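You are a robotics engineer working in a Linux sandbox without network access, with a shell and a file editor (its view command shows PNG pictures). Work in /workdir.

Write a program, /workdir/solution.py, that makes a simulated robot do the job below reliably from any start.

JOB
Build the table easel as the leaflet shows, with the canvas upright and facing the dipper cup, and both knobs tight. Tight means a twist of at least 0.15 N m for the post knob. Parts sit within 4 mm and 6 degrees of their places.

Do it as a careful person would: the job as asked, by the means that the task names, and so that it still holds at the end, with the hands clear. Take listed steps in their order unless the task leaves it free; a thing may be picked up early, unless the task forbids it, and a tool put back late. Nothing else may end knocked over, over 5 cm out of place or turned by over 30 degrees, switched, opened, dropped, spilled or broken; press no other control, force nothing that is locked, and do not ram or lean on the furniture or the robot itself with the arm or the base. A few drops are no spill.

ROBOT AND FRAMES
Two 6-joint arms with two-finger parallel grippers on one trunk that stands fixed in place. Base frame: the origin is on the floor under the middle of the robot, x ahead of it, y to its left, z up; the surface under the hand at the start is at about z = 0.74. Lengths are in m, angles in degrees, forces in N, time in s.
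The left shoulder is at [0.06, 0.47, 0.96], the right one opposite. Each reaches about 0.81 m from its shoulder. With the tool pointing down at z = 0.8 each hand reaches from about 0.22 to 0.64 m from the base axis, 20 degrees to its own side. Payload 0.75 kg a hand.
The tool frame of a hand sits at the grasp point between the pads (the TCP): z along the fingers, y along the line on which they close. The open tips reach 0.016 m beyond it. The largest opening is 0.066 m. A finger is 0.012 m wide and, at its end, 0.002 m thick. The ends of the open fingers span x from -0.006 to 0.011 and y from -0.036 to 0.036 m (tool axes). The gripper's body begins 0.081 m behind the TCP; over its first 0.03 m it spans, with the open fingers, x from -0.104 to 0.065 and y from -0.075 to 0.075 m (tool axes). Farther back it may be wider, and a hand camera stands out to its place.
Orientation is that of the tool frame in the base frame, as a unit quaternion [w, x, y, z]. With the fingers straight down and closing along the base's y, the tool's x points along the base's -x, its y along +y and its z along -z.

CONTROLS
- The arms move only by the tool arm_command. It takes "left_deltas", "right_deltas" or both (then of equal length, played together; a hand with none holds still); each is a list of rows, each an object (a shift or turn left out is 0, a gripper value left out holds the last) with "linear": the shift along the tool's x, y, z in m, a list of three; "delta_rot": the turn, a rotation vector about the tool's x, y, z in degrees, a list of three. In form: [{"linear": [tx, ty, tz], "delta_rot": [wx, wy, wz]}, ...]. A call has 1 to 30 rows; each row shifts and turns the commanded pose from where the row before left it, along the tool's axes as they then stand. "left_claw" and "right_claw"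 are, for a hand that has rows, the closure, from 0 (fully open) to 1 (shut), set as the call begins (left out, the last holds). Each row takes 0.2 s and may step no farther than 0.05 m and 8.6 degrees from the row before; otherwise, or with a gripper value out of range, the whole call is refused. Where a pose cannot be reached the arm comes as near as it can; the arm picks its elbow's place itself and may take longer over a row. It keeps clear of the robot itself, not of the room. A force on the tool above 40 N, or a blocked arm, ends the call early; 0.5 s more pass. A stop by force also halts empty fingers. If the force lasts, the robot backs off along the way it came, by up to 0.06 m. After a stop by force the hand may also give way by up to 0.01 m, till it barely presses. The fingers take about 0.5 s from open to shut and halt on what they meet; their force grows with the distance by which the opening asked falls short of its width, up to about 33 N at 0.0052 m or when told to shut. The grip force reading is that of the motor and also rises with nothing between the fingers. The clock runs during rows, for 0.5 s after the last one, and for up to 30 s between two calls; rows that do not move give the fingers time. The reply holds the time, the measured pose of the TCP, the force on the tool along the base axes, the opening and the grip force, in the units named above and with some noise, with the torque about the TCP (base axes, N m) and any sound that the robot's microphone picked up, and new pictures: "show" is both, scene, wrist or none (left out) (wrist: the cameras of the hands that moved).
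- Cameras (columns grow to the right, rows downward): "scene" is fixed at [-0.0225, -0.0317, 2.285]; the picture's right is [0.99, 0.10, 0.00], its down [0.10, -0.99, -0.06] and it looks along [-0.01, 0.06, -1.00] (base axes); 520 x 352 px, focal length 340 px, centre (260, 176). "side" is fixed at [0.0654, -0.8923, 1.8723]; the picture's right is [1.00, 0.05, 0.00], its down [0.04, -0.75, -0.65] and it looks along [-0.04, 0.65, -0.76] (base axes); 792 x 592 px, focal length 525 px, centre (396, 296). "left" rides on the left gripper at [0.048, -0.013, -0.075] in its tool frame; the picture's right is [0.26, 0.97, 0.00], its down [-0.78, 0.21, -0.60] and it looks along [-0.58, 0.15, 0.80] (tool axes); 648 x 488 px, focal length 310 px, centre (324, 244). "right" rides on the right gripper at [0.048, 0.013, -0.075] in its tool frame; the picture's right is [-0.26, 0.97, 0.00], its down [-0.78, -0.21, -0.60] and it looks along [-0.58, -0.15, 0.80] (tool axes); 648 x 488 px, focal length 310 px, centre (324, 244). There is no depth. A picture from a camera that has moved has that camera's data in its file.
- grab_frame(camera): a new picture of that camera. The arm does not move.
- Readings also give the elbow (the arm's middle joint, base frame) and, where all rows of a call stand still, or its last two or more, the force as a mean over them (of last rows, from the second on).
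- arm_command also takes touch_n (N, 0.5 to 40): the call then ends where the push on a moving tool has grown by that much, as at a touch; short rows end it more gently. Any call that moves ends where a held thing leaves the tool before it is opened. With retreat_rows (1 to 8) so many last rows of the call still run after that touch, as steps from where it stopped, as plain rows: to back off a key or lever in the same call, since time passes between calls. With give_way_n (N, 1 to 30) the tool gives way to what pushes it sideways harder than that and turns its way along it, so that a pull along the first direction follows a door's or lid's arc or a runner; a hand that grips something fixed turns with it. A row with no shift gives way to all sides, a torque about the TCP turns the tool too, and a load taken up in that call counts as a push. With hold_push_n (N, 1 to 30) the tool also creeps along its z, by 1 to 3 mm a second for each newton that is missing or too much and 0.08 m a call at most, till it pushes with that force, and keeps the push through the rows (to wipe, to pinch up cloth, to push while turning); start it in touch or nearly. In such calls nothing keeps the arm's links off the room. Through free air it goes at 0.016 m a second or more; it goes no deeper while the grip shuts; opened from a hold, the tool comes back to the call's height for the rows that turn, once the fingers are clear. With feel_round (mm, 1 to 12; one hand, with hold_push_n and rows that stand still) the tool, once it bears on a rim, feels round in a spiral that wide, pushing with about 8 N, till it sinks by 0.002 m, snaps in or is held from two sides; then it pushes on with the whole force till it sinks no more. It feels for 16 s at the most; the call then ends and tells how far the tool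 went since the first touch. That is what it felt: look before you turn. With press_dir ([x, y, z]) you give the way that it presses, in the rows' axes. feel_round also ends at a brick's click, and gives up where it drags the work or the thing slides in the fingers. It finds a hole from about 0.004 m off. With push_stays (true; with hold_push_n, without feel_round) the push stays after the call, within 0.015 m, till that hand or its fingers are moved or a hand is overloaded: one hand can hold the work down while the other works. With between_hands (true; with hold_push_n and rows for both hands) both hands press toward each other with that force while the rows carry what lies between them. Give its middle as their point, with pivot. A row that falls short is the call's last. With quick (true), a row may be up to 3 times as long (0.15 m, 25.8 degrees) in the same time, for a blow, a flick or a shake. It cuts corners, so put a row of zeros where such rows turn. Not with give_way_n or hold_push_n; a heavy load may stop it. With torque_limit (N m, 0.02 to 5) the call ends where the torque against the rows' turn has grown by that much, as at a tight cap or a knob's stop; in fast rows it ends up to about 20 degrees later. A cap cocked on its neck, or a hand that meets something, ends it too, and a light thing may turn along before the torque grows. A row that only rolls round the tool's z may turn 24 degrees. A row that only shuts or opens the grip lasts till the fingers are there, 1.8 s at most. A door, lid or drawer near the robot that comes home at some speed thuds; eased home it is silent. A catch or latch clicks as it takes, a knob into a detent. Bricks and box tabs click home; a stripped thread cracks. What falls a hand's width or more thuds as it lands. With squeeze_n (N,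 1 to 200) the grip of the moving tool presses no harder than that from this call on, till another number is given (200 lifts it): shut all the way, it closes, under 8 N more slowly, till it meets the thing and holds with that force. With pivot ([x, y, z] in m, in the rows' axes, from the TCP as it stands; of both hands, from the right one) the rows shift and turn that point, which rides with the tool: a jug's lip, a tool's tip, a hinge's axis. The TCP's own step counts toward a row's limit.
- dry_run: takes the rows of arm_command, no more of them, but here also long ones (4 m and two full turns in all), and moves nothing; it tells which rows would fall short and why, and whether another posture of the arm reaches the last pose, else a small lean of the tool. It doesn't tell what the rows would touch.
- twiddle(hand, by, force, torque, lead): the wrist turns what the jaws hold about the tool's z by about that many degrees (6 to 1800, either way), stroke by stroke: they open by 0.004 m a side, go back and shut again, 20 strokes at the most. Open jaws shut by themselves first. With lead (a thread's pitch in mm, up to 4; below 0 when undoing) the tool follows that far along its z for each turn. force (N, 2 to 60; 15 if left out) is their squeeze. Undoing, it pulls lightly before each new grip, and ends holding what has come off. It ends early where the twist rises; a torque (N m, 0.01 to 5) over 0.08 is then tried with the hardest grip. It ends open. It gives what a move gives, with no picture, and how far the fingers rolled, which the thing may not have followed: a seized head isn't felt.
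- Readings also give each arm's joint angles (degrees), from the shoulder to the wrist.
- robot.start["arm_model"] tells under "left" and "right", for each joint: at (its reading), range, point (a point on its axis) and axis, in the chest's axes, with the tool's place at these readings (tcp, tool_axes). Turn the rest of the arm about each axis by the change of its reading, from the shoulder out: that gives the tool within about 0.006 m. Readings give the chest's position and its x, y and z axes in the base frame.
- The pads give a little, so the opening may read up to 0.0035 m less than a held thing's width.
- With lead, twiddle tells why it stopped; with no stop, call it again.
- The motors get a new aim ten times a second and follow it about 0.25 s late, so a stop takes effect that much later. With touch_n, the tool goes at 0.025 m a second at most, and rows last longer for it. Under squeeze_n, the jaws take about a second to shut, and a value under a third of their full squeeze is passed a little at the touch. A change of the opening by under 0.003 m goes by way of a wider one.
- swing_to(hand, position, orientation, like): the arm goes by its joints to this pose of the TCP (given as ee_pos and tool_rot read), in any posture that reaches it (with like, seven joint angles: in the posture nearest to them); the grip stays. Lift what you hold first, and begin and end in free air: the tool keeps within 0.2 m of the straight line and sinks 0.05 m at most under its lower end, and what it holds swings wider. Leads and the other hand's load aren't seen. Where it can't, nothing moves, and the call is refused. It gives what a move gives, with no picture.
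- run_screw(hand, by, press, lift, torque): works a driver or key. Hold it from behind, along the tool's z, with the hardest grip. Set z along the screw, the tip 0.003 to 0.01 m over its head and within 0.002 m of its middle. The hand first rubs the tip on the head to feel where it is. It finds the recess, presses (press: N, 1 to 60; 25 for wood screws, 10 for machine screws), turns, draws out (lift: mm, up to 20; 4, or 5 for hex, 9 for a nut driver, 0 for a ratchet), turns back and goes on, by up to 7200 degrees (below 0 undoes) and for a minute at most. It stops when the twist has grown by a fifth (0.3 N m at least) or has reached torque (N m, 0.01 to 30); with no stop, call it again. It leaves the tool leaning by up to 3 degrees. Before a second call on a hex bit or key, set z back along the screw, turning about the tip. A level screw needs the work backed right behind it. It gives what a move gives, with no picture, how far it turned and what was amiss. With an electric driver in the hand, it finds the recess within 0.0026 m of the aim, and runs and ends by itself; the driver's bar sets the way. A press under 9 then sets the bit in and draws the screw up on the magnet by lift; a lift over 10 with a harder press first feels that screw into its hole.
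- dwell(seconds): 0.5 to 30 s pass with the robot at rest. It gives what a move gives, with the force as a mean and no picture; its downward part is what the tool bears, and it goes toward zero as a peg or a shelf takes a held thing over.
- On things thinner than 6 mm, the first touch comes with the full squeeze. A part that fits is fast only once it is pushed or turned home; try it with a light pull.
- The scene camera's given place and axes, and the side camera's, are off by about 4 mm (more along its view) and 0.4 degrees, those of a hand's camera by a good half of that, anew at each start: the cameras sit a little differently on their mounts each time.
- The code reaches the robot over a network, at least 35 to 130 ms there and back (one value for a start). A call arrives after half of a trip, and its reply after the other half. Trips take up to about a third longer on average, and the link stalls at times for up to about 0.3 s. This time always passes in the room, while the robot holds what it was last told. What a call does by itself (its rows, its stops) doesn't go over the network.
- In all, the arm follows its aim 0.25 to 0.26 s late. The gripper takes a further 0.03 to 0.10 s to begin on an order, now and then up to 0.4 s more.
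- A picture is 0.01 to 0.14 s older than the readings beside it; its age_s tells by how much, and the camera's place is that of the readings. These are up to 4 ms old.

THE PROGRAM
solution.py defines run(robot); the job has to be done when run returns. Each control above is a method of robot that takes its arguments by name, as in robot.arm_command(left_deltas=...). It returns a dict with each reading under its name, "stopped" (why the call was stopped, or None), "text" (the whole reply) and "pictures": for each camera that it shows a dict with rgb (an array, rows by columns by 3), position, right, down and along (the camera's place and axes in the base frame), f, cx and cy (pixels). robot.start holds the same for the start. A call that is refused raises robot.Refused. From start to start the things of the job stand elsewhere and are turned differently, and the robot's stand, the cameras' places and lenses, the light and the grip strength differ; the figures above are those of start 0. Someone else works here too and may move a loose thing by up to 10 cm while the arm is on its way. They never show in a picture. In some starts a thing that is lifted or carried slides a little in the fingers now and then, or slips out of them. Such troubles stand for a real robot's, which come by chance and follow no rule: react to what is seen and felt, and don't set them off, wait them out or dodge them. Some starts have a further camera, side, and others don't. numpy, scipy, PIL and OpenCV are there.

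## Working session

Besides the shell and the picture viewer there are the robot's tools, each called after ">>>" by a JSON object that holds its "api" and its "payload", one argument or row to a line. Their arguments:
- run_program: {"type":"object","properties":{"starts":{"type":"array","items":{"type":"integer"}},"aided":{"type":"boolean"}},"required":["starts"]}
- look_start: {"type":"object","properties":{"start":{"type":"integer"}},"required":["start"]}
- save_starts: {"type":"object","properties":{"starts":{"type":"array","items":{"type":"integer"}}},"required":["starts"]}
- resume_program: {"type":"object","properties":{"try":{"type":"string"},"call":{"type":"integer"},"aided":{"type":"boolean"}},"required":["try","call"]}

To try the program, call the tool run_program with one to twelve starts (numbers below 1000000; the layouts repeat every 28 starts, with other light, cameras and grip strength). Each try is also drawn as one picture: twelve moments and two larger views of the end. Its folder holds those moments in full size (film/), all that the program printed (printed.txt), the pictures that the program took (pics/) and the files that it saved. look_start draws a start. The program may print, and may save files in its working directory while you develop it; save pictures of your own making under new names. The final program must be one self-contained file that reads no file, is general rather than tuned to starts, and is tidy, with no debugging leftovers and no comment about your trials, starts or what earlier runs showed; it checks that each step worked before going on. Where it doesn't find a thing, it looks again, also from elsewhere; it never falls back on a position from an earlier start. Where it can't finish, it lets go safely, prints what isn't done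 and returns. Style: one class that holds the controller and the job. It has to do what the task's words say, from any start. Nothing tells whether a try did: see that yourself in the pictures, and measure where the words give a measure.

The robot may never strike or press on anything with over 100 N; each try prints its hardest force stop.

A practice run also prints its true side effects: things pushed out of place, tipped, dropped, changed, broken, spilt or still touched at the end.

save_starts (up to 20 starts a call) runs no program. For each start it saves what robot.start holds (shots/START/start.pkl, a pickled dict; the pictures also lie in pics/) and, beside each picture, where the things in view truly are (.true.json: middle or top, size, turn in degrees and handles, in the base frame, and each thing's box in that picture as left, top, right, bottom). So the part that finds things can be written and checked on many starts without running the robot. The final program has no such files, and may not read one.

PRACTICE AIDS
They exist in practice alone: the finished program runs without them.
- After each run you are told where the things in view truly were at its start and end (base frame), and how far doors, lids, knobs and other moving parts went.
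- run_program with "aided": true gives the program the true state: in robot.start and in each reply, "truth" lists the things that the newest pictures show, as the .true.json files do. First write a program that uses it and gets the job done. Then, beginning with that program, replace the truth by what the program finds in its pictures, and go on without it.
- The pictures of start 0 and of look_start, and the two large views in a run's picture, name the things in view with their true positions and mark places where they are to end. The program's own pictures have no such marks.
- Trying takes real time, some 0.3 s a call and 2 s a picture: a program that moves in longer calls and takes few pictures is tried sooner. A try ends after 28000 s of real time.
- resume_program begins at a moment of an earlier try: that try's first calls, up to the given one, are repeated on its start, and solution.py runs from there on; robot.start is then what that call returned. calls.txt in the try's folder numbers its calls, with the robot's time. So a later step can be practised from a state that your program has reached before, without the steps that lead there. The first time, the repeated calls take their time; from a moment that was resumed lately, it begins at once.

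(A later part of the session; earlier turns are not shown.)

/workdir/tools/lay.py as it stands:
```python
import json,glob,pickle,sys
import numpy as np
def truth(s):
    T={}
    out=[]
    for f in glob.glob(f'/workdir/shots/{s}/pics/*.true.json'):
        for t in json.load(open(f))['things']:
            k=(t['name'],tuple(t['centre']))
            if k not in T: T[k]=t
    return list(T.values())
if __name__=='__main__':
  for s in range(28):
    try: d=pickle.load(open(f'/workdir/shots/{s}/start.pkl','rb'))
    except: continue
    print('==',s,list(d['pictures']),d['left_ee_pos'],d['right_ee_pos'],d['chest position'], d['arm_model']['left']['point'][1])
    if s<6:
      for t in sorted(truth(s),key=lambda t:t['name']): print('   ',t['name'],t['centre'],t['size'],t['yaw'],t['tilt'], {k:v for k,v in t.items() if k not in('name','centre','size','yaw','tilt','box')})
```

View /workdir/view/lay.png

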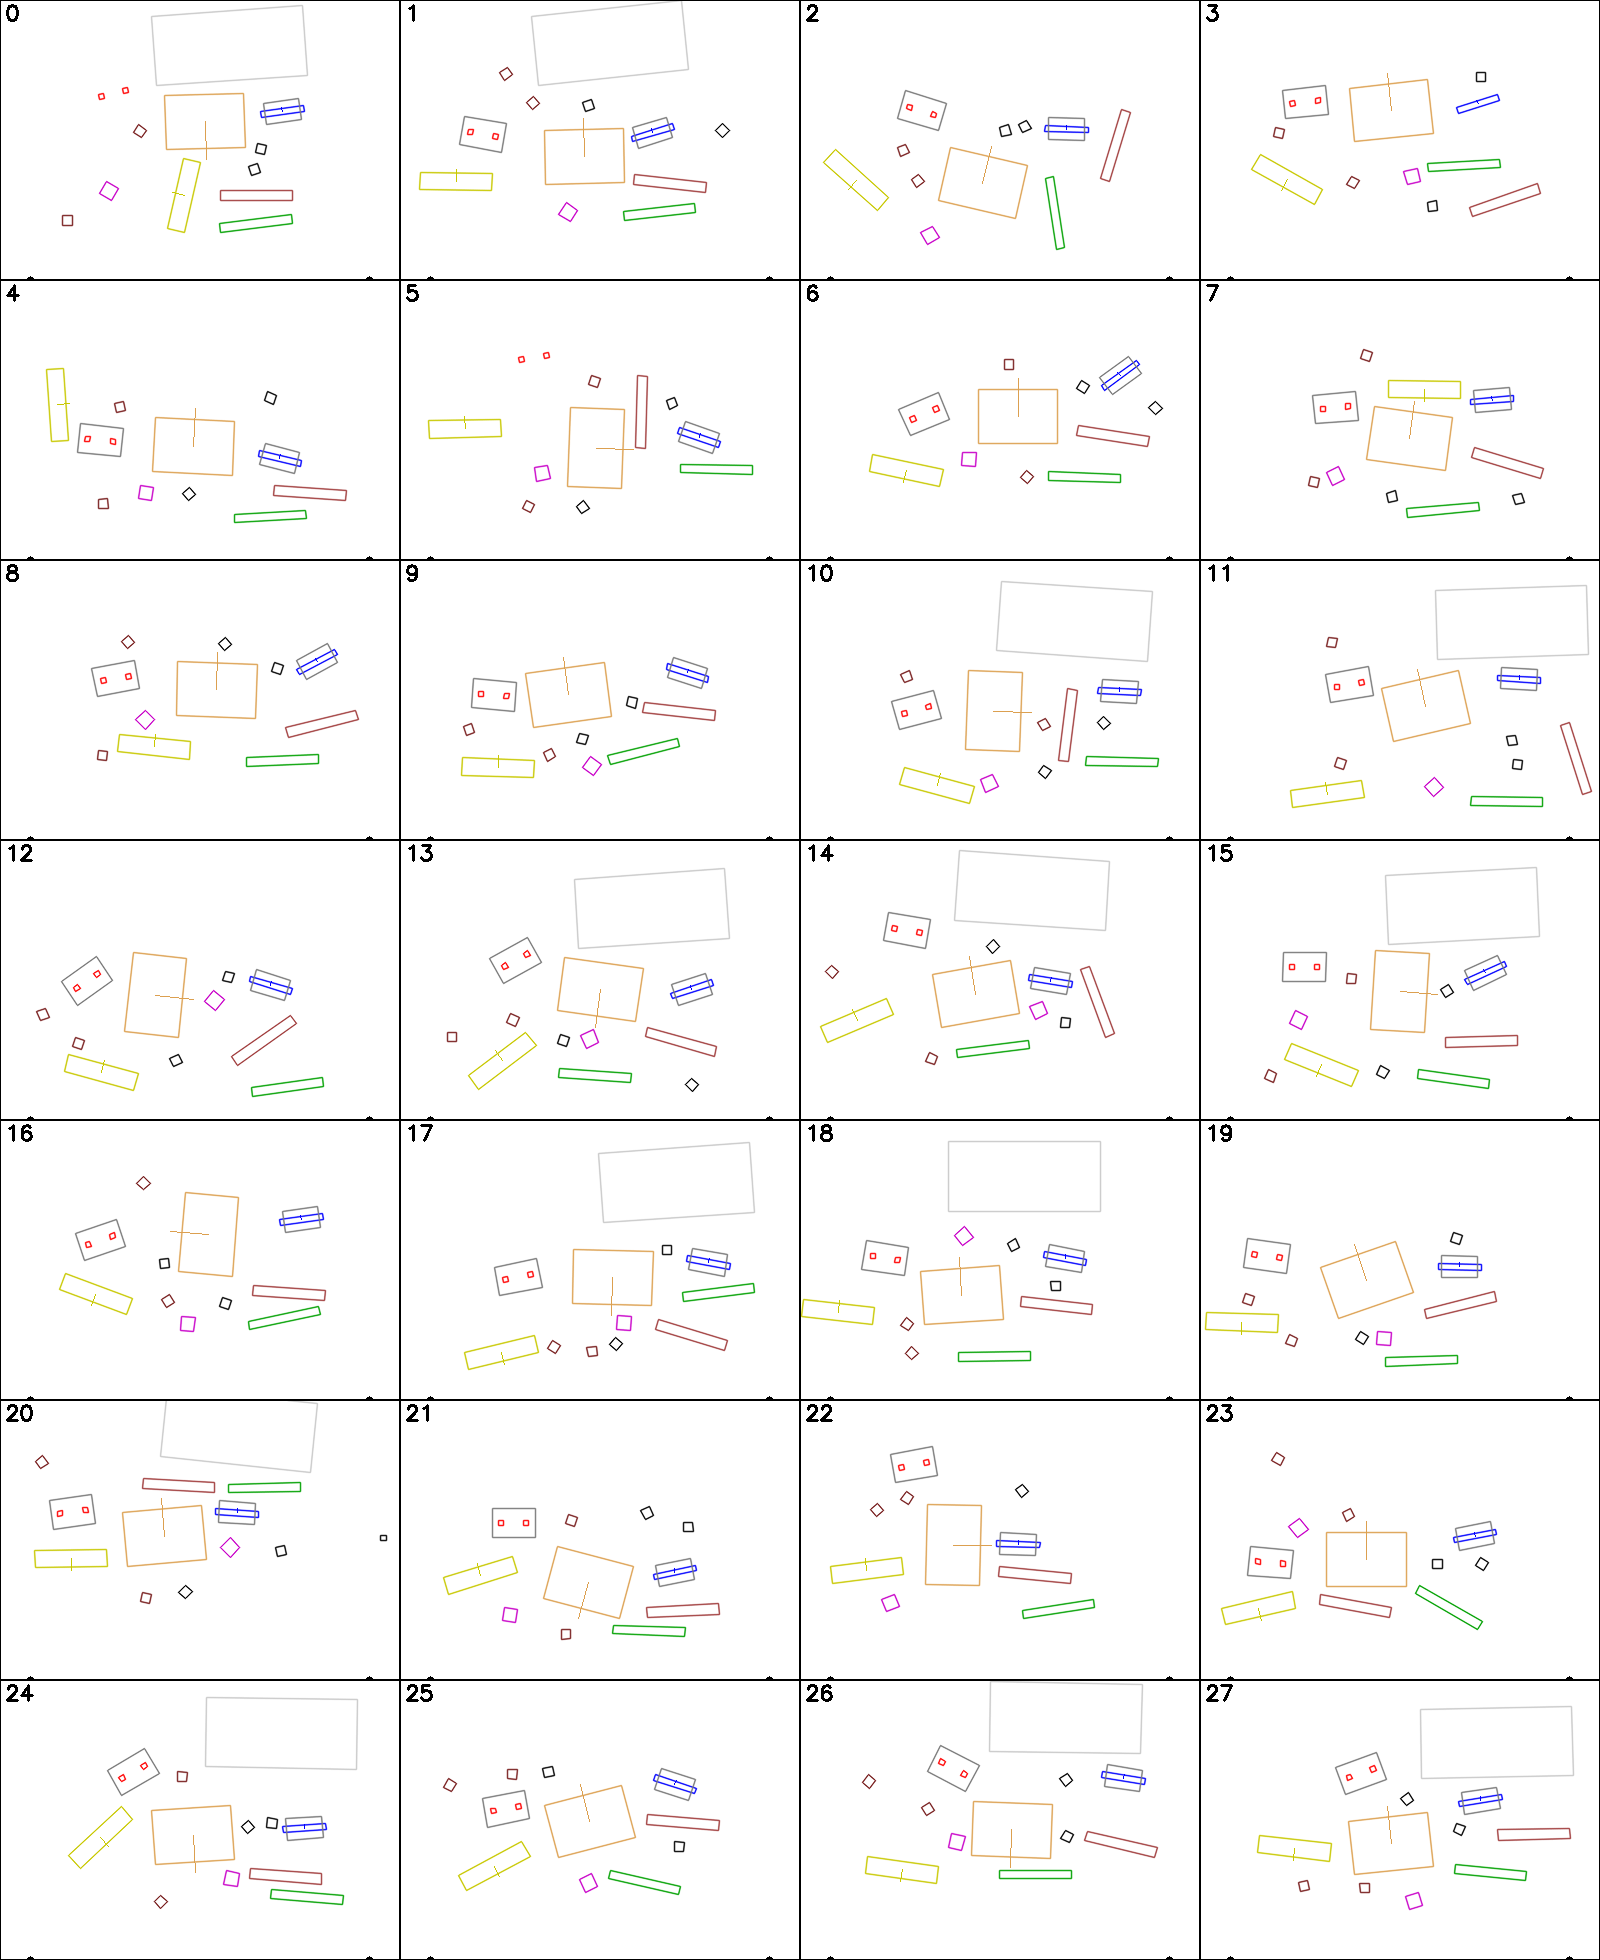

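```bash
cd /workdir; python3 -c "
import cv2,numpy as np
t=[]
for s in range(12):
    im=cv2.imread(f'shots/{s}/pics/000_scene.png'); print(im.shape, open(f'shots/{s}/pics/000_scene.json').read())
    t.append(cv2.resize(im,(520,352)))
cv2.imwrite('view/a.png',np.vstack([np.hstack(t[i*3:i*3+3]) for i in range(4)]))
"; for s in 1 2 3 4; do cat shots/$s/pics/000_side.json; echo; cat shots/$s/pics/000_left.json; echo; done
```

```text
(352, 520, 3) {"position": [-0.0225, -0.0317, 2.285], "right": [0.9948, 0.1015, 0.0], "down": [0.1013, -0.9929, -0.0621], "along": [-0.0063, 0.0618, -0.9981], "f": 339.7, "cx": 260.0, "cy": 176.0, "age_s": 0.111}
(352, 520, 3) {"position": [-0.069, -0.0423, 2.2999], "right": [0.9847, 0.1744, 0.0], "down": [0.1739, -0.9819, -0.0755], "along": [-0.0132, 0.0743, -0.9971], "f": 376.8, "cx": 260.0, "cy": 176.0, "age_s": 0.039}
(352, 520, 3) {"position": [-0.1293, -0.0001, 2.2992], "right": [0.9999, 0.0136, 0.0], "down": [0.0135, -0.9953, -0.0962], "along": [-0.0013, 0.0962, -0.9954], "f": 351.1, "cx": 260.0, "cy": 176.0, "age_s": 0.073}
(352, 520, 3) {"position": [0.0807, 0.3335, 2.2496], "right": [-0.9922, 0.1249, 0.0], "down": [0.1242, 0.9873, -0.0993], "along": [-0.0124, -0.0986, -0.9951], "f": 300.9, "cx": 260.0, "cy": 176.0, "age_s": 0.039}
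(352, 520, 3) {"position": [-0.4357, -0.3384, 2.2669], "right": [0.8399, -0.5427, 0.0], "down": [-0.4993, -0.7727, -0.3921], "along": [0.2128, 0.3293, -0.9199], "f": 336.1, "cx": 260.0, "cy": 176.0, "age_s": 0.107}
(352, 520, 3) {"position": [0.2124, -1.5839, 1.3926], "right": [0.9909, 0.1347, 0.0], "down": [0.045, -0.3307, -0.9426], "along": [-0.127, 0.9341, -0.3338], "f": 456.7, "cx": 260.0, "cy": 176.0, "age_s": 0.11}
(352, 520, 3) {"position": [0.0238, -0.3556, 2.2574], "right": [0.9988, 0.048, 0.0], "down": [0.0471, -0.9802, -0.1925], "along": [-0.0092, 0.1923, -0.9813], "f": 347.5, "cx": 260.0, "cy": 176.0, "age_s": 0.089}
(352, 520, 3) {"position": [-0.0994, 0.0597, 2.3026], "right": [-0.9848, 0.1735, 0.0], "down": [0.1732, 0.9836, -0.0501], "along": [-0.0087, -0.0494, -0.9987], "f": 336.0, "cx": 260.0, "cy": 176.0, "age_s": 0.028}
(352, 520, 3) {"position": [-0.1167, -0.5008, 2.2285], "right": [0.9867, -0.1625, 0.0], "down": [-0.1524, -0.9252, -0.3477], "along": [0.0565, 0.3431, -0.9376], "f": 344.9, "cx": 260.0, "cy": 176.0, "age_s": 0.051}
(352, 520, 3) {"position": [-0.0993, -0.4114, 2.2134], "right": [0.9935, -0.1134, 0.0], "down": [-0.107, -0.9376, -0.3309], "along": [0.0375, 0.3287, -0.9437], "f": 346.9, "cx": 260.0, "cy": 176.0, "age_s": 0.111}
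(352, 520, 3) {"position": [-0.1943, 0.1057, 2.3002], "right": [-0.9741, -0.226, 0.0], "down": [-0.2249, 0.9696, -0.0965], "along": [0.0218, -0.094, -0.9953], "f": 368.0, "cx": 260.0, "cy": 176.0, "age_s": 0.111}
(352, 520, 3) {"position": [0.0701, -1.4681, 1.1872], "right": [0.9988, 0.0482, 0.0], "down": [0.0117, -0.2413, -0.9704], "along": [-0.0468, 0.9692, -0.2416], "f": 347.6, "cx": 260.0, "cy": 176.0, "age_s": 0.035}
{"position": [0.0565, -1.3472, 1.8902], "right": [0.9984, 0.0571, 0.0], "down": [0.035, -0.6116, -0.7904], "along": [-0.0452, 0.7891, -0.6126], "f": 668.1, "cx": 396.0, "cy": 296.0, "age_s": 0.04}
{"position": [0.2618, 0.1591, 1.1347], "right": [-0.254, 0.9671, 0.014], "down": [0.7825, 0.1971, 0.5907], "along": [0.5685, 0.1609, -0.8068], "f": 309.7, "cx": 324.0, "cy": 244.0, "age_s": 0.037}
{"position": [0.4781, -1.1701, 1.9068], "right": [0.9327, 0.3606, 0.0], "down": [0.2493, -0.6448, -0.7226], "along": [-0.2606, 0.674, -0.6913], "f": 779.2, "cx": 396.0, "cy": 296.0, "age_s": 0.103}
{"position": [0.3161, 0.1932, 1.0957], "right": [-0.252, 0.9676, 0.0139], "down": [0.7825, 0.1953, 0.5912], "along": [0.5693, 0.1598, -0.8064], "f": 309.7, "cx": 324.0, "cy": 244.0, "age_s": 0.031}
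{"position": [-0.037, 0.9508, 1.9268], "right": [-0.9968, 0.0799, 0.0], "down": [0.0629, 0.785, -0.6163], "along": [-0.0492, -0.6143, -0.7875], "f": 480.9, "cx": 396.0, "cy": 296.0, "age_s": 0.084}
{"position": [0.288, 0.097, 1.1106], "right": [-0.2525, 0.9675, 0.0154], "down": [0.7826, 0.1949, 0.5912], "along": [0.569, 0.1613, -0.8064], "f": 309.7, "cx": 324.0, "cy": 244.0, "age_s": 0.041}
{"position": [0.1417, -1.1292, 1.6557], "right": [0.9938, 0.1108, 0.0], "down": [0.0673, -0.6033, -0.7947], "along": [-0.0881, 0.7898, -0.607], "f": 547.8, "cx": 396.0, "cy": 296.0, "age_s": 0.105}
{"position": [0.3213, 0.1823, 1.0741], "right": [-0.2513, 0.9679, 0.0129], "down": [0.7819, 0.195, 0.5921], "along": [0.5705, 0.1589, -0.8058], "f": 309.7, "cx": 324.0, "cy": 244.0, "age_s": 0.124}
```

View /workdir/view/a.png

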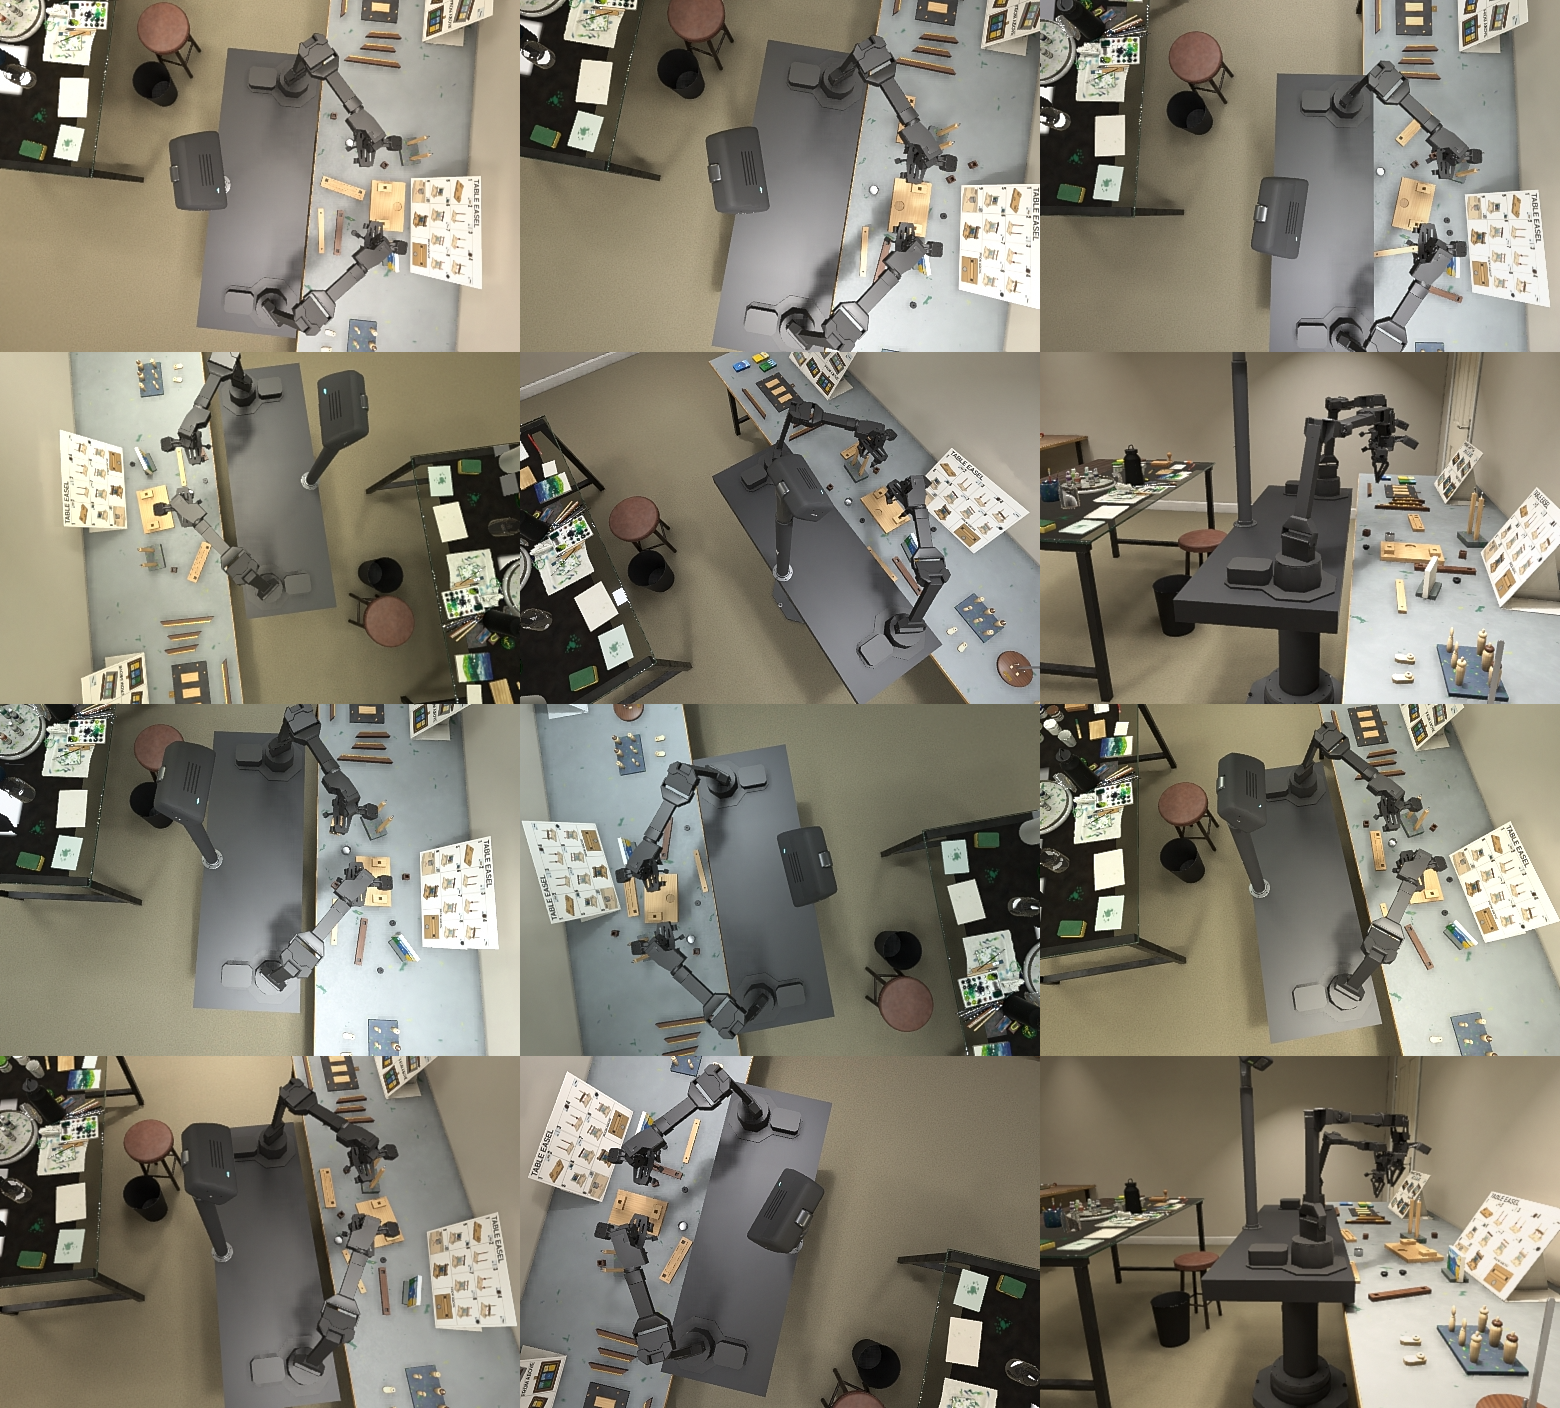

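```bash
cd /workdir; cat > tools/base.py <<'E'
import numpy as np, cv2, pickle
from scipy.spatial.transform import Rotation as Rot
def q2R(q): return Rot.from_quat([q[1],q[2],q[3],q[0]]).as_matrix()
def R2q(R):
    x,y,z,w=Rot.from_matrix(R).as_quat(); return [float(w),float(x),float(y),float(z)]
DOWN=np.diag([-1.,1,-1])
def Rz(d): return Rot.from_euler('z',d,degrees=True).as_matrix()
def Ry(d): return Rot.from_euler('y',d,degrees=True).as_matrix()
def Rx(d): return Rot.from_euler('x',d,degrees=True).as_matrix()
class B:
    def __init__(s,robot):
        s.r=robot; s.last=robot.start; s.n=0; s.log=[]
        s.cmd={h:s.pose(h) for h in('left','right')}
    def pose(s,h): return np.array(s.last[h+'_ee_pos']),q2R(s.last[h+'_tool_rot'])
    def rows(s,p0,R0,p,R,step=0.03,ang=8):
        rv=Rot.from_matrix(R0.T@R).as_rotvec(degrees=True)
        n=int(max(1,np.ceil(np.linalg.norm(p-p0)/step),np.ceil(np.linalg.norm(rv)/ang)))
        out=[];Rc=R0
        for i in range(n):
            out.append({'linear':(Rc.T@(p-p0)/n).tolist(),'delta_rot':(rv/n).tolist()})
            Rc=Rc@Rot.from_rotvec(rv/n,degrees=True).as_matrix()
        return out
    def go(s,h,p,R,show=None,frm='cmd',step=0.03,still=0,**k):
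        p=np.array(p,float)
        p0,R0=s.cmd[h] if frm=='cmd' else s.pose(h)
        rows=s.rows(p0,R0,p,R,step)+[{}]*still
        while rows:
            part,rows=rows[:30],rows[30:]
            kk=dict(k)
            if show and not rows: kk['show']=show
            s.last=s.r.arm_command(**{h+'_deltas':part},**kk)
        s.cmd[h]=(p,R)
        pm,Rm=s.pose(h)
        print(h,'to',p.round(4),'err mm',((pm-p)*1000).round(1),'deg',Rot.from_matrix(Rm@R.T).as_rotvec(degrees=True).round(2),'F',s.last[h+'_ft_force'],s.last['stopped'],s.last[h+'_joint angles'])
        s.log.append(s.last)
        return s.last
    def dump(s): pickle.dump(s.log,open('log.pkl','wb'))
E
cat tools/base.py > solution.py; cat >> solution.py <<'E'
def run(robot):
    b=B(robot)
    print([m for m in dir(robot) if not m.startswith('_')])
    b.go('left',[0.35,0.35,1.06],DOWN)
    R=Ry(-18)@DOWN
    cam=np.array([0.048,0.013,-0.075])
    n=np.array([-0.81,-0.05,0.59]); c=np.array([0.751,-0.082,0.873]); up=np.array([0.59,0.04,0.81]); lf=np.array([-0.07,1,0])
    R=Rz(12)@R
    r=b.go('right',c+n*0.30-R@cam,R,show='wrist')
    print(r['text']); print(r.keys())
    for u,v in[(0.07,0.13),(0.07,0),(0.07,-0.13),(-0.03,-0.13),(-0.03,0),(-0.03,0.13)]:
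        b.go('right',c+up*u+lf*v+n*0.17-R@cam,R,show='wrist')
    print(robot.grab_frame(camera='right').keys())
    b.dump()
E
```

```text
(no output)
```

>>> {"api": "run_program", "payload": {
  "starts": [0],
  "aided": true
}}

```text
start 0: the program ran to its end; ended at 13 s after 9 calls; force stops 0; side effects: none; picture: runs/003_start0/film.png
truly, at the start (base frame, m): easel foot middle [0.54, -0.014, 0.759], turned 92.0 degrees; easel post middle [0.609, 0.274, 0.851], turned -75.0 degrees; square collar middle [0.265, 0.368, 0.753], turned 90.0 degrees; easel post middle [0.627, 0.207, 0.851], turned -75.0 degrees; square collar middle [0.513, 0.167, 0.753], turned -35.0 degrees; grooved ledge middle [0.335, 0.044, 0.748], turned -13.0 degrees; landscape canvas middle [0.568, -0.229, 0.791], turned -82.0 degrees; clamp bar middle [0.336, -0.156, 0.748], turned -90.0 degrees; head rail middle [0.257, -0.156, 0.746], turned 97.0 degrees; dipper cup middle [0.348, 0.252, 0.754], turned -31.0 degrees; post knob middle [0.463, -0.17, 0.748], turned 167.0 degrees; post knob middle [0.406, -0.151, 0.748], turned -161.0 degrees; canvas rest middle [0.568, -0.229, 0.748], turned -82.0 degrees; leaflet middle [0.751, -0.082, 0.873], turned -86.0 degrees
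truly, at the end (base frame, m): easel foot middle [0.54, -0.014, 0.759], turned 92.0 degrees; easel post middle [0.609, 0.274, 0.851], turned -75.0 degrees; square collar middle [0.265, 0.368, 0.753], turned 90.0 degrees; easel post middle [0.627, 0.207, 0.851], turned -75.0 degrees; square collar middle [0.513, 0.167, 0.753], turned -35.0 degrees; grooved ledge middle [0.335, 0.044, 0.748], turned -13.0 degrees; landscape canvas middle [0.568, -0.229, 0.791], turned -82.0 degrees; clamp bar middle [0.336, -0.156, 0.748], turned -90.0 degrees; head rail middle [0.257, -0.156, 0.746], turned 97.0 degrees; dipper cup middle [0.348, 0.252, 0.754], turned -31.0 degrees; post knob middle [0.463, -0.17, 0.748], turned 167.0 degrees; post knob middle [0.406, -0.151, 0.748], turned -161.0 degrees; canvas rest middle [0.568, -0.229, 0.748], turned -82.0 degrees; leaflet middle [0.751, -0.082, 0.873], turned -86.0 degrees; post holder middle [0.618, 0.24, 0.753], turned -75.0 degrees; long frame moulding middle [0.42, 0.641, 0.751], turned -2.0 degrees
4 -11.4] deg [-0.59  3.52 -1.8 ] F [2.2, 1.6, -0.4] None [39.0, 55.9, 0.0, 15.2, -6.8, 96.1, 27.3]
time: 4.0
left_ee_pos: [0.3512, 0.3495, 1.0576]
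left_tool_rot: [-0.005, 0.0, 1.0, -0.002]
left_ft_force: [3.4, -2.2, 1.8]
left_wrist_torque: [0.08, 0.09, 0.0]
left_gripper_width: 0.0661
left_grasp_force: 0.2
left_joint angles: [22.2, -8.1, 0.0, 99.6, 0.4, 89.0, 22.2]
left_elbow: [0.0741, 0.4631, 1.2645]
right_ee_pos: [0.5487, -0.1048, 0.9821]
right_tool_rot: [0.125, -0.088, 0.988, 0.012]
right_ft_force: [2.2, 1.6, -0.4]
right_wrist_torque: [-0.02, 0.11, -0.03]
right_gripper_width: 0.066
right_grasp_force: 0.1
right_joint angles: [39.0, 55.9, 0.0, 15.2, -6.8, 96.1, 27.3]
right_elbow: [0.2797, -0.2905, 1.0812]
right hand out of reach, approached as far as the arm can: row 7 (row 7: the arm is stretched; short by 0.031 m and 3.0 degrees)
right joints allow a turn about the tool's z of: [140.0, -200.0]
chest position: [-0.0, 0.0002, 0.96]
chest axes: [[1.0, 0.0, 0.0], [0.0, 1.0, 0.0], [0.0, 0.0, 1.0]]
dict_keys(['stopped', 'text', 'time', 'left_ee_pos', 'left_tool_rot', 'left_ft_force', 'left_wrist_torque', 'left_gripper_width', 'left_grasp_force', 'left_joint angles', 'left_elbow', 'right_ee_pos', 'right_tool_rot', 'right_ft_force', 'right_wrist_torque', 'right_gripper_width', 'right_grasp_force', 'right_joint angles', 'right_elbow', 'right hand out of reach, approached as far as the arm can', "right joints allow a turn about the tool's z of", 'chest position', 'chest axes', 'truth', 'pictures'])
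right to [0.7155 0.0439 0.9735] err mm [-165.2 -147.5   21.2] deg [ 0.61  2.02 -1.76] F [-0.6, 0.3, 0.8] None [39.0, 55.6, 0.0, 13.7, -6.9, 96.1, 27.3]
right to [ 0.7246 -0.0861  0.9735] err mm [-167.4 -148.8    1.7] deg [-0.97  4.18 -2.08] F [6.2, 2.5, 1.4] None [26.7, 31.0, 0.0, 62.4, -4.1, 73.7, 17.4]
right to [ 0.7337 -0.2161  0.9735] err mm [-171.2 -147.8    5.8] deg [-0.02  3.83 -1.95] F [7.3, 1.1, 0.2] None [11.9, 22.0, 0.0, 76.2, 0.2, 67.6, 1.8]
right to [ 0.6747 -0.2201  0.8925] err mm [-175.  -144.    10.3] deg [ 0.17  3.83 -1.68] F [5.0, 1.1, -0.4] None [13.5, 15.2, 0.0, 102.1, 0.0, 48.4, 3.3]
right to [ 0.6656 -0.0901  0.8925] err mm [-174.5 -145.4   20.7] deg [ 0.28  2.68 -1.57] F [-3.8, -2.1, -0.3] None [30.4, 20.8, 0.0, 91.5, -5.7, 53.1, 22.9]
right to [0.6565 0.0399 0.8925] err mm [-171.5 -146.7   20.1] deg [ 0.03  2.66 -1.49] F [-3.4, -4.7, -0.1] None [43.3, 35.0, 0.0, 67.9, -8.8, 64.1, 35.8]
dict_keys(['stopped', 'text', 'taken', 'truth', 'pictures'])
```

```bash
cd /workdir; ls runs/003_start0 runs/003_start0/pics; cat runs/003_start0/calls.txt | cut -c1-200; python3 -c "
import cv2,numpy as np,glob
fs=sorted(glob.glob('runs/003_start0/pics/*right.png'))
t=[cv2.rotate(cv2.imread(f),cv2.ROTATE_180) for f in fs]
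print(fs)
cv2.imwrite('view/a.png',np.vstack([np.hstack(t[1:3]),np.hstack(t[3:5]),np.hstack(t[5:7])]))
"
```

```text
runs/003_start0:
calls.txt
film
film.png
log.pkl
pics
printed.txt
solution.py

runs/003_start0/pics:
000_left.json
000_left.png
000_right.json
000_right.png
000_scene.json
000_scene.png
000_side.json
000_side.png
002_right.json
002_right.png
003_right.json
003_right.png
004_right.json
004_right.png
006_right.json
006_right.png
007_right.json
007_right.png
008_right.json
008_right.png
009_right.json
009_right.png
011_right.json
011_right.png
1 2.0 s arm_command
2 4.0 s arm_command
3 4.8 s arm_command
4 6.5 s arm_command
5 8.0 s arm_command
6 9.4 s arm_command
7 11.0 s arm_command
8 12.6 s arm_command
9 12.7 s grab_frame
['runs/003_start0/pics/000_right.png', 'runs/003_start0/pics/002_right.png', 'runs/003_start0/pics/003_right.png', 'runs/003_start0/pics/004_right.png', 'runs/003_start0/pics/006_right.png', 'runs/003_start0/pics/007_right.png', 'runs/003_start0/pics/008_right.png', 'runs/003_start0/pics/009_right.png', 'runs/003_start0/pics/011_right.png']
```

View /workdir/view/a.png

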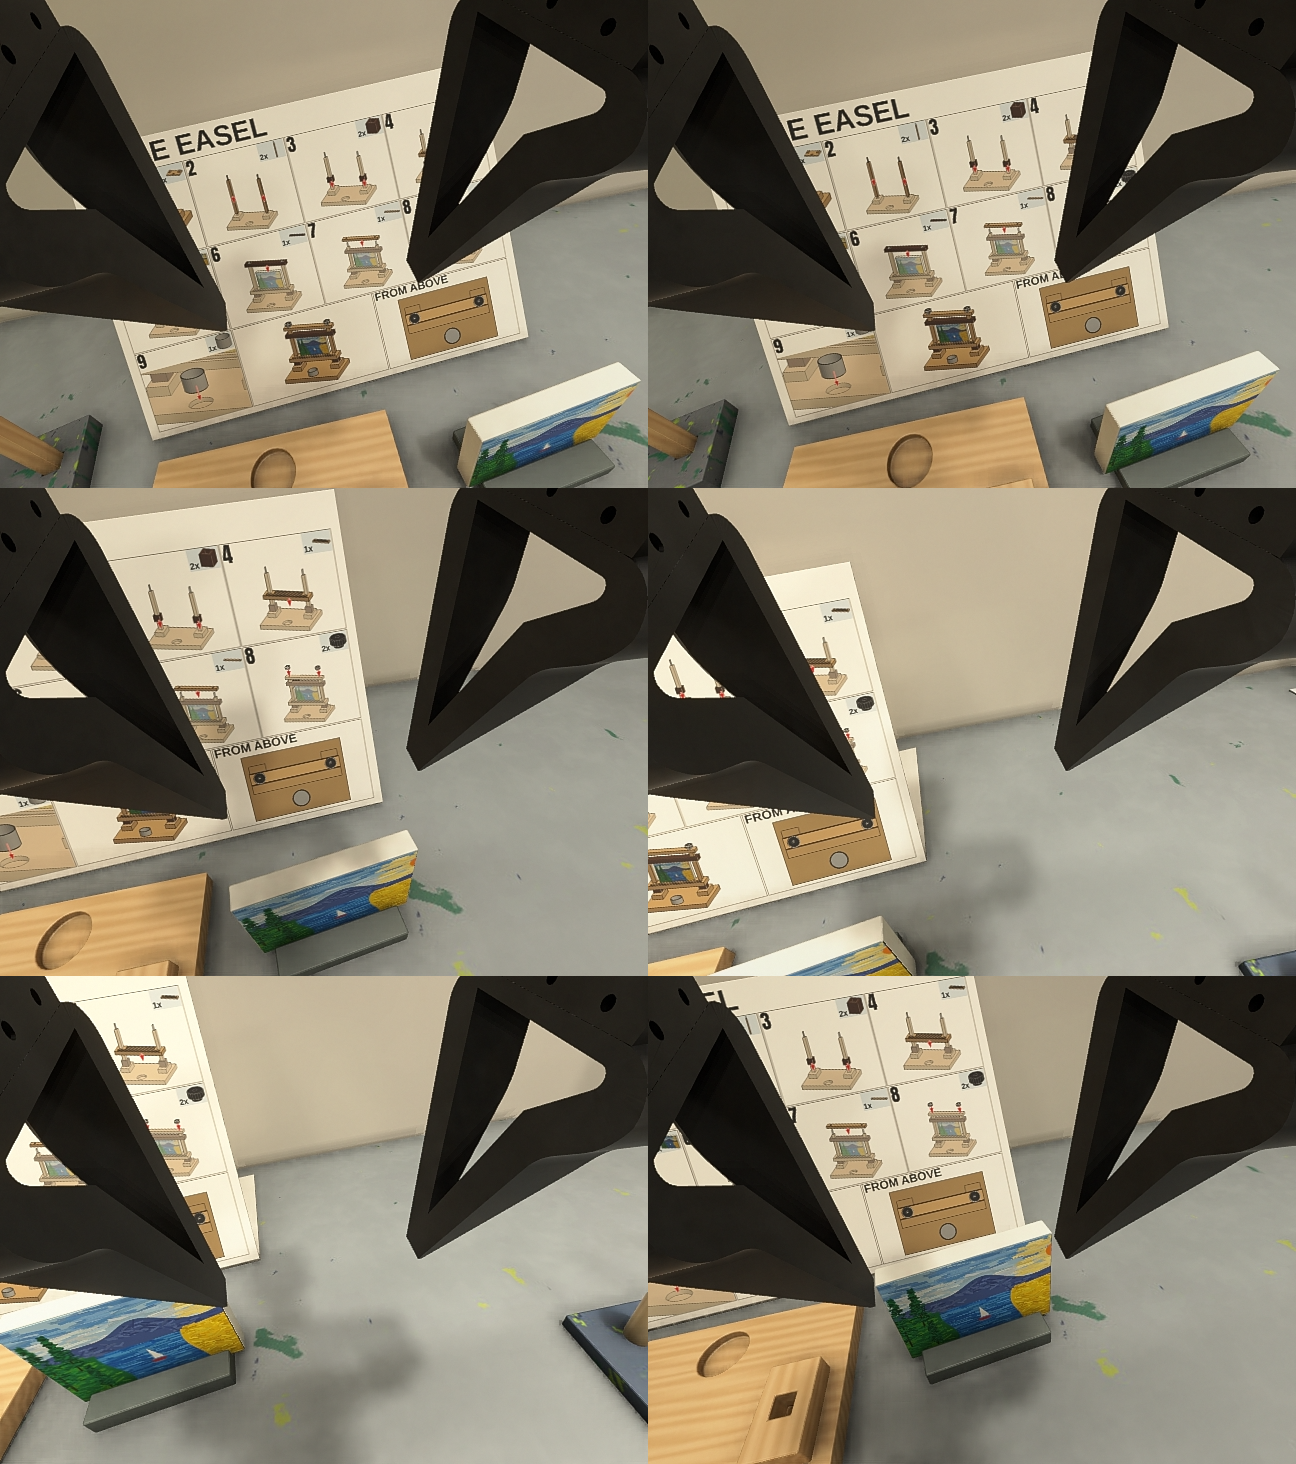

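```bash
cd /workdir; cat >> tools/base.py <<'E'
SH={'left':np.array([0.06,0.47,0.96]),'right':np.array([0.06,-0.47,0.96])}
SG={'left':-1,'right':1}
T0=np.array([[0,0,1.],[0,1,0],[-1,0,0]])
def fk(h,q):
    q1,q2,q3,q4,q5,q6=q; g=SG[h]
    A=Rz(g*q1)@Ry(q2); e=SH[h]+A@np.array([0.06,0,0.3]); A=A@Ry(q3-90); w=e+A@np.array([0.3,0,0])
    A=A@Rx(g*q4)@Ry(q5)@Rx(g*q6)
    return w+A@np.array([0.2,0,0]),A@T0,e,w
def ik(h,p,R,flip=False):
    g=SG[h]; w=p-0.2*R[:,2]-SH[h]; L1=np.hypot(0.06,0.3);L2=0.3;off=np.degrees(np.arctan2(0.06,0.3))
    a=np.degrees(np.arctan2(w[1],w[0])); r=np.hypot(w[0],w[1]); d=np.linalg.norm(w)
    c=(d*d-L1*L1-L2*L2)/(2*L1*L2)
    if c>1: return None
    b=np.arccos(c); q2=np.degrees(np.arctan2(r,w[2])-np.arctan2(L2*np.sin(b),L1+L2*np.cos(b)))-off; q3=np.degrees(b)+off
    M=(Rz(a)@Ry(q2+q3-90)).T@R@T0.T
    q4,q5,q6=Rot.from_matrix(M).as_euler('XYX',degrees=True)
    if flip: q4,q5,q6=q4+180,-q5,q6+180
    wr=lambda x:(x+180)%360-180
    return np.array([g*a,q2,q3,wr(g*q4),q5,wr(g*q6)])
CAMP={'left':np.array([0.048,-0.013,-0.075]),'right':np.array([0.048,0.013,-0.075])}
def camR(h):
    s=SG[h]; a=np.array([-0.578,-0.151*s,0.802]); a/=np.linalg.norm(a); r=np.array([-0.253*s,0.967,0]); r-=a*(a@r); r/=np.linalg.norm(r)
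    return np.c_[r,np.cross(a,r),a]
def lookpose(h,cpos,target,q6pref=0):
    best=None; a=np.array(target,float)-cpos; a/=np.linalg.norm(a)
    u=np.cross(a,[0.01,0.02,1]); u/=np.linalg.norm(u)
    for roll in range(0,360,5):
        Rc=np.c_[u,np.cross(a,u),a]@Rz(roll); R=Rc@camR(h).T; p=cpos-R@CAMP[h]
        q=ik(h,p,R)
        if q is None or q[2]<25 or q[4]>120 or abs(q[3])>120 or abs(q[5])>165 or q[1]>68: continue
        c=abs(q[5]-q6pref)+abs(q[3])
        if best is None or c<best[0]: best=(c,p,R,q)
    return best
E
python3 - <<'E'
import sys; sys.path.insert(0,'/workdir/tools')
from base import *
L=pickle.load(open('/workdir/runs/003_start0/log.pkl','rb'))
for d in L:
  for h in('left','right'):
    q=np.delete(d[h+'_joint angles'],2); p,R,e,w=fk(h,q); Rm=q2R(d[h+'_tool_rot'])
    print(h,((p-d[h+'_ee_pos'])*1000).round(1),Rot.from_matrix(R@Rm.T).as_rotvec(degrees=True).round(2),(ik(h,np.array(d[h+'_ee_pos']),Rm)-q).round(1), end=' ')
    if h in d['pictures']:
        c=d['pictures'][h]; print(Rm.T@(c['position']-d[h+'_ee_pos']),(Rm.T@np.c_[c['right'],c['down'],c['along']]).T.round(4).ravel(),end='')
    print()
print(L[1]['truth'])
E
```

```text
left [ 0.3 -0.3 -0.2] [0.03 0.12 0.01] [-0.  -0.2  0.1 -0.  -0.1 -0. ] 
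right [ 0.1  0.7 -0.4] [-0.03  0.02  0.1 ] [-0.1 -0.1  0.2  0.  -0.   0. ] 
left [0.2 0.1 0. ] [0.05 0.04 0.01] [ 0.  -0.1  0.1  0.  -0.1 -0. ] 
right [-0.   0.2 -0.1] [0.04 0.03 0.04] [-0.  -0.1  0.3 -0.1 -0.1  0. ] [ 0.04706273  0.01326867 -0.07466064] [-2.575e-01  9.662e-01 -4.000e-04 -7.749e-01 -2.067e-01 -5.974e-01
 -5.773e-01 -1.536e-01  8.019e-01]
left [ 0.4 -0.4  0. ] [-0.08 -0.01  0.01] [ 0.  -0.1  0.1 -0.1  0.  -0. ] 
right [ 0.3  0.2 -0.9] [-0.08  0.09 -0.01] [ 0.  -1.3  2.5  0.  -1.3  0.2] [ 0.046972    0.01339691 -0.07457107] [-2.569e-01  9.665e-01  3.000e-04 -7.755e-01 -2.059e-01 -5.967e-01
 -5.767e-01 -1.534e-01  8.024e-01]
left [ 0.2 -0.2 -0.4] [-0.04  0.08  0.01] [ 0.  -0.1  0.  -0.1  0.   0. ] 
right [ 0.4 -0.2 -1.2] [0.03 0.2  0.07] [ 0.1 -0.2  0.2 -0.2 -0.1  0.2] [ 0.04703663  0.01315116 -0.07450485] [-0.2557  0.9668 -0.0022 -0.7757 -0.2066 -0.5964 -0.5771 -0.1507  0.8026]
left [ 0.3 -0.3 -0.4] [-0.04  0.08  0.01] [ 0.  -0.1  0.1 -0.1  0.   0. ] 
right [ 0.3  0.5 -0.3] [-0.08  0.04  0.1 ] [-0.1 -0.1  0.2  0.1 -0.1  0. ] [ 0.04707444  0.01351146 -0.07491948] [-2.565e-01  9.666e-01  7.000e-04 -7.754e-01 -2.054e-01 -5.971e-01
 -5.770e-01 -1.537e-01  8.022e-01]
left [ 0.4 -0.3 -0.4] [-0.05  0.08 -0.1 ] [ 0.  -0.1  0.1 -0.1  0.   0.1] 
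right [ 0.3 -0.3 -0.4] [-0.09 -0.02  0.01] [ 0.  -0.1  0.   0.1  0.  -0. ] [ 0.04695776  0.01316951 -0.07437326] [-2.577e-01  9.663e-01 -1.000e-04 -7.739e-01 -2.064e-01 -5.988e-01
 -5.787e-01 -1.542e-01  8.008e-01]
left [ 0.  -0.2 -0.4] [ 0.07  0.08 -0.1 ] [-0.1 -0.1  0.   0.  -0.   0. ] 
right [ 0.3  0.2 -0.7] [-0.09  0.01  0.02] [-0.  -0.2  0.1  0.1 -0.  -0. ] [ 0.04698949  0.01319903 -0.07460418] [-2.570e-01  9.664e-01  4.000e-04 -7.746e-01 -2.058e-01 -5.981e-01
 -5.779e-01 -1.541e-01  8.014e-01]
left [ 0.  -0.2 -0.4] [ 0.07  0.08 -0.1 ] [-0.1 -0.1  0.   0.  -0.   0. ] 
right [ 0.8  0.2 -1.1] [-0.11 -0.02  0.01] [ 0.  -0.2  0.2  0.1 -0.   0. ] [ 0.04698719  0.01333511 -0.07442391] [-2.563e-01  9.666e-01  6.000e-04 -7.748e-01 -2.051e-01 -5.981e-01
 -5.779e-01 -1.537e-01  8.014e-01]
[{'name': 'easel foot', 'centre': [0.54, -0.014, 0.759], 'size': [0.22, 0.15, 0.038], 'yaw': 92.0, 'tilt': 0, 'foot_top_z': [0.74, 0.778]}, {'name': 'easel post', 'centre': [0.609, 0.274, 0.851], 'size': [0.014, 0.014, 0.21], 'yaw': -75.0, 'tilt': 0, 'foot_top_z': [0.746, 0.956]}, {'name': 'square collar', 'centre': [0.265, 0.368, 0.753], 'size': [0.026, 0.026, 0.026], 'yaw': 90.0, 'tilt': 0, 'foot_top_z': [0.74, 0.766]}, {'name': 'easel post', 'centre': [0.627, 0.207, 0.851], 'size': [0.014, 0.014, 0.21], 'yaw': -75.0, 'tilt': 0, 'foot_top_z': [0.746, 0.956]}, {'name': 'square collar', 'centre': [0.513, 0.167, 0.753], 'size': [0.026, 0.026, 0.026], 'yaw': -35.0, 'tilt': 0, 'foot_top_z': [0.74, 0.766]}, {'name': 'grooved ledge', 'centre': [0.335, 0.044, 0.748], 'size': [0.2, 0.048, 0.016], 'yaw': -13.0, 'tilt': 0, 'foot_top_z': [0.74, 0.756]}, {'name': 'landscape canvas', 'centre': [0.568, -0.229, 0.791], 'size': [0.12, 0.016, 0.09], 'yaw': -82.0, 'tilt': 0, 'foot_top_z': [0.746, 0.836]}, {'name':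 'clamp bar', 'centre': [0.336, -0.156, 0.748], 'size': [0.2, 0.028, 0.016], 'yaw': -90.0, 'tilt': 0, 'foot_top_z': [0.74, 0.756]}, {'name': 'head rail', 'centre': [0.257, -0.156, 0.746], 'size': [0.2, 0.024, 0.012], 'yaw': 97.0, 'tilt': 0, 'foot_top_z': [0.74, 0.752]}, {'name': 'dipper cup', 'centre': [0.348, 0.252, 0.754], 'size': [0.038, 0.038, 0.028], 'yaw': -31.0, 'tilt': 0, 'foot_top_z': [0.74, 0.768]}, {'name': 'post knob', 'centre': [0.463, -0.17, 0.748], 'size': [0.026, 0.026, 0.016], 'yaw': 167.0, 'tilt': 0, 'foot_top_z': [0.74, 0.756]}, {'name': 'post knob', 'centre': [0.406, -0.151, 0.748], 'size': [0.026, 0.026, 0.016], 'yaw': -161.0, 'tilt': 0, 'foot_top_z': [0.74, 0.756]}, {'name': 'leaflet', 'centre': [0.751, -0.082, 0.873], 'size': [0.42, 0.193, 0.265], 'yaw': -86.0, 'tilt': 0, 'foot_top_z': [0.74, 1.005]}, {'name': 'canvas rest', 'centre': [0.568, -0.229, 0.748], 'size': [0.1, 0.06, 0.016], 'yaw': -82.0, 'tilt': 0, 'foot_top_z': [0.74, 0.756]}, {'name': 'post holder', 'centre': [0.618, 0.24, 0.753], 'size': [0.12, 0.08, 0.026], 'yaw': -75.0, 'tilt': 0, 'foot_top_z': [0.74, 0.766]}, {'name': 'long frame moulding', 'centre': [0.42, 0.641, 0.751], 'size': [0.265, 0.022, 0.022], 'yaw': -2.0, 'tilt': 0, 'foot_top_z': [0.74, 0.761]}]
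```

```bash
cd /workdir; python3 -c "
import sys; sys.path.insert(0,'tools')
from lay import truth
for t in truth(11): print(t['name'],t['centre'],t['yaw'])
"
cat >> tools/base.py <<'E'
def goto(b,h,p,R,show='wrist',**k):
    b.cmd[h]=b.pose(h)
    return b.go(h,p,R,show=show,still=2,**k)
def look(b,h,cpos,target,via=None,**k):
    r=lookpose(h,np.array(cpos,float),target,**k)
    if r is None: print('no look',cpos); return
    return goto(b,h,r[1],r[2])
E
cat tools/base.py > solution.py; cat >> solution.py <<'E'
def run(robot):
    b=B(robot)
    T={}
    for t in robot.start['truth']: T.setdefault(t['name'],[]).append(t)
    goto(b,'left',[0.35,0.35,1.08],DOWN,show=None)
    L=T['leaflet'][0]; c=np.array(L['centre']); a=np.radians(L['yaw']); lf=-np.array([np.cos(a),np.sin(a),0]); fw=np.array([lf[1],-lf[0],0])
    n=-0.81*fw+[0,0,0.59]; up=0.59*fw+[0,0,0.81]
    for u,v in[(0.08,0.15),(0.08,0.05),(0.08,-0.05),(0.08,-0.15),(-0.01,-0.15),(-0.01,-0.05),(-0.01,0.05),(-0.01,0.15),(-0.1,0.14),(-0.1,0),(-0.1,-0.14)]:
        t=c+up*(u-0.0)+lf*v
        d=n if u>-0.05 else (n+0.4*up)/1.077
        look(b,'right',t+d*0.16,t-up*0.02)
    goto(b,'right',[0.4,-0.25,1.05],DOWN,show=None)
    b.dump()
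E
```

```text
easel foot [0.472, -0.072, 0.759] -77.0
easel post [0.525, 0.175, 0.851] -80.0
square collar [0.313, 0.166, 0.753] 73.0
easel post [0.537, 0.106, 0.851] -80.0
square collar [0.649, 0.189, 0.753] -99.0
grooved ledge [0.227, 0.202, 0.748] -82.0
landscape canvas [0.547, -0.331, 0.791] -93.0
clamp bar [0.326, -0.489, 0.748] -162.0
head rail [0.207, -0.297, 0.746] -91.0
dipper cup [0.248, -0.094, 0.754] -48.0
post knob [0.309, -0.327, 0.748] 84.0
post knob [0.376, -0.311, 0.748] -171.0
post holder [0.531, 0.14, 0.753] -80.0
canvas rest [0.547, -0.331, 0.748] -93.0
leaflet [0.704, -0.311, 0.873] -88.0
```

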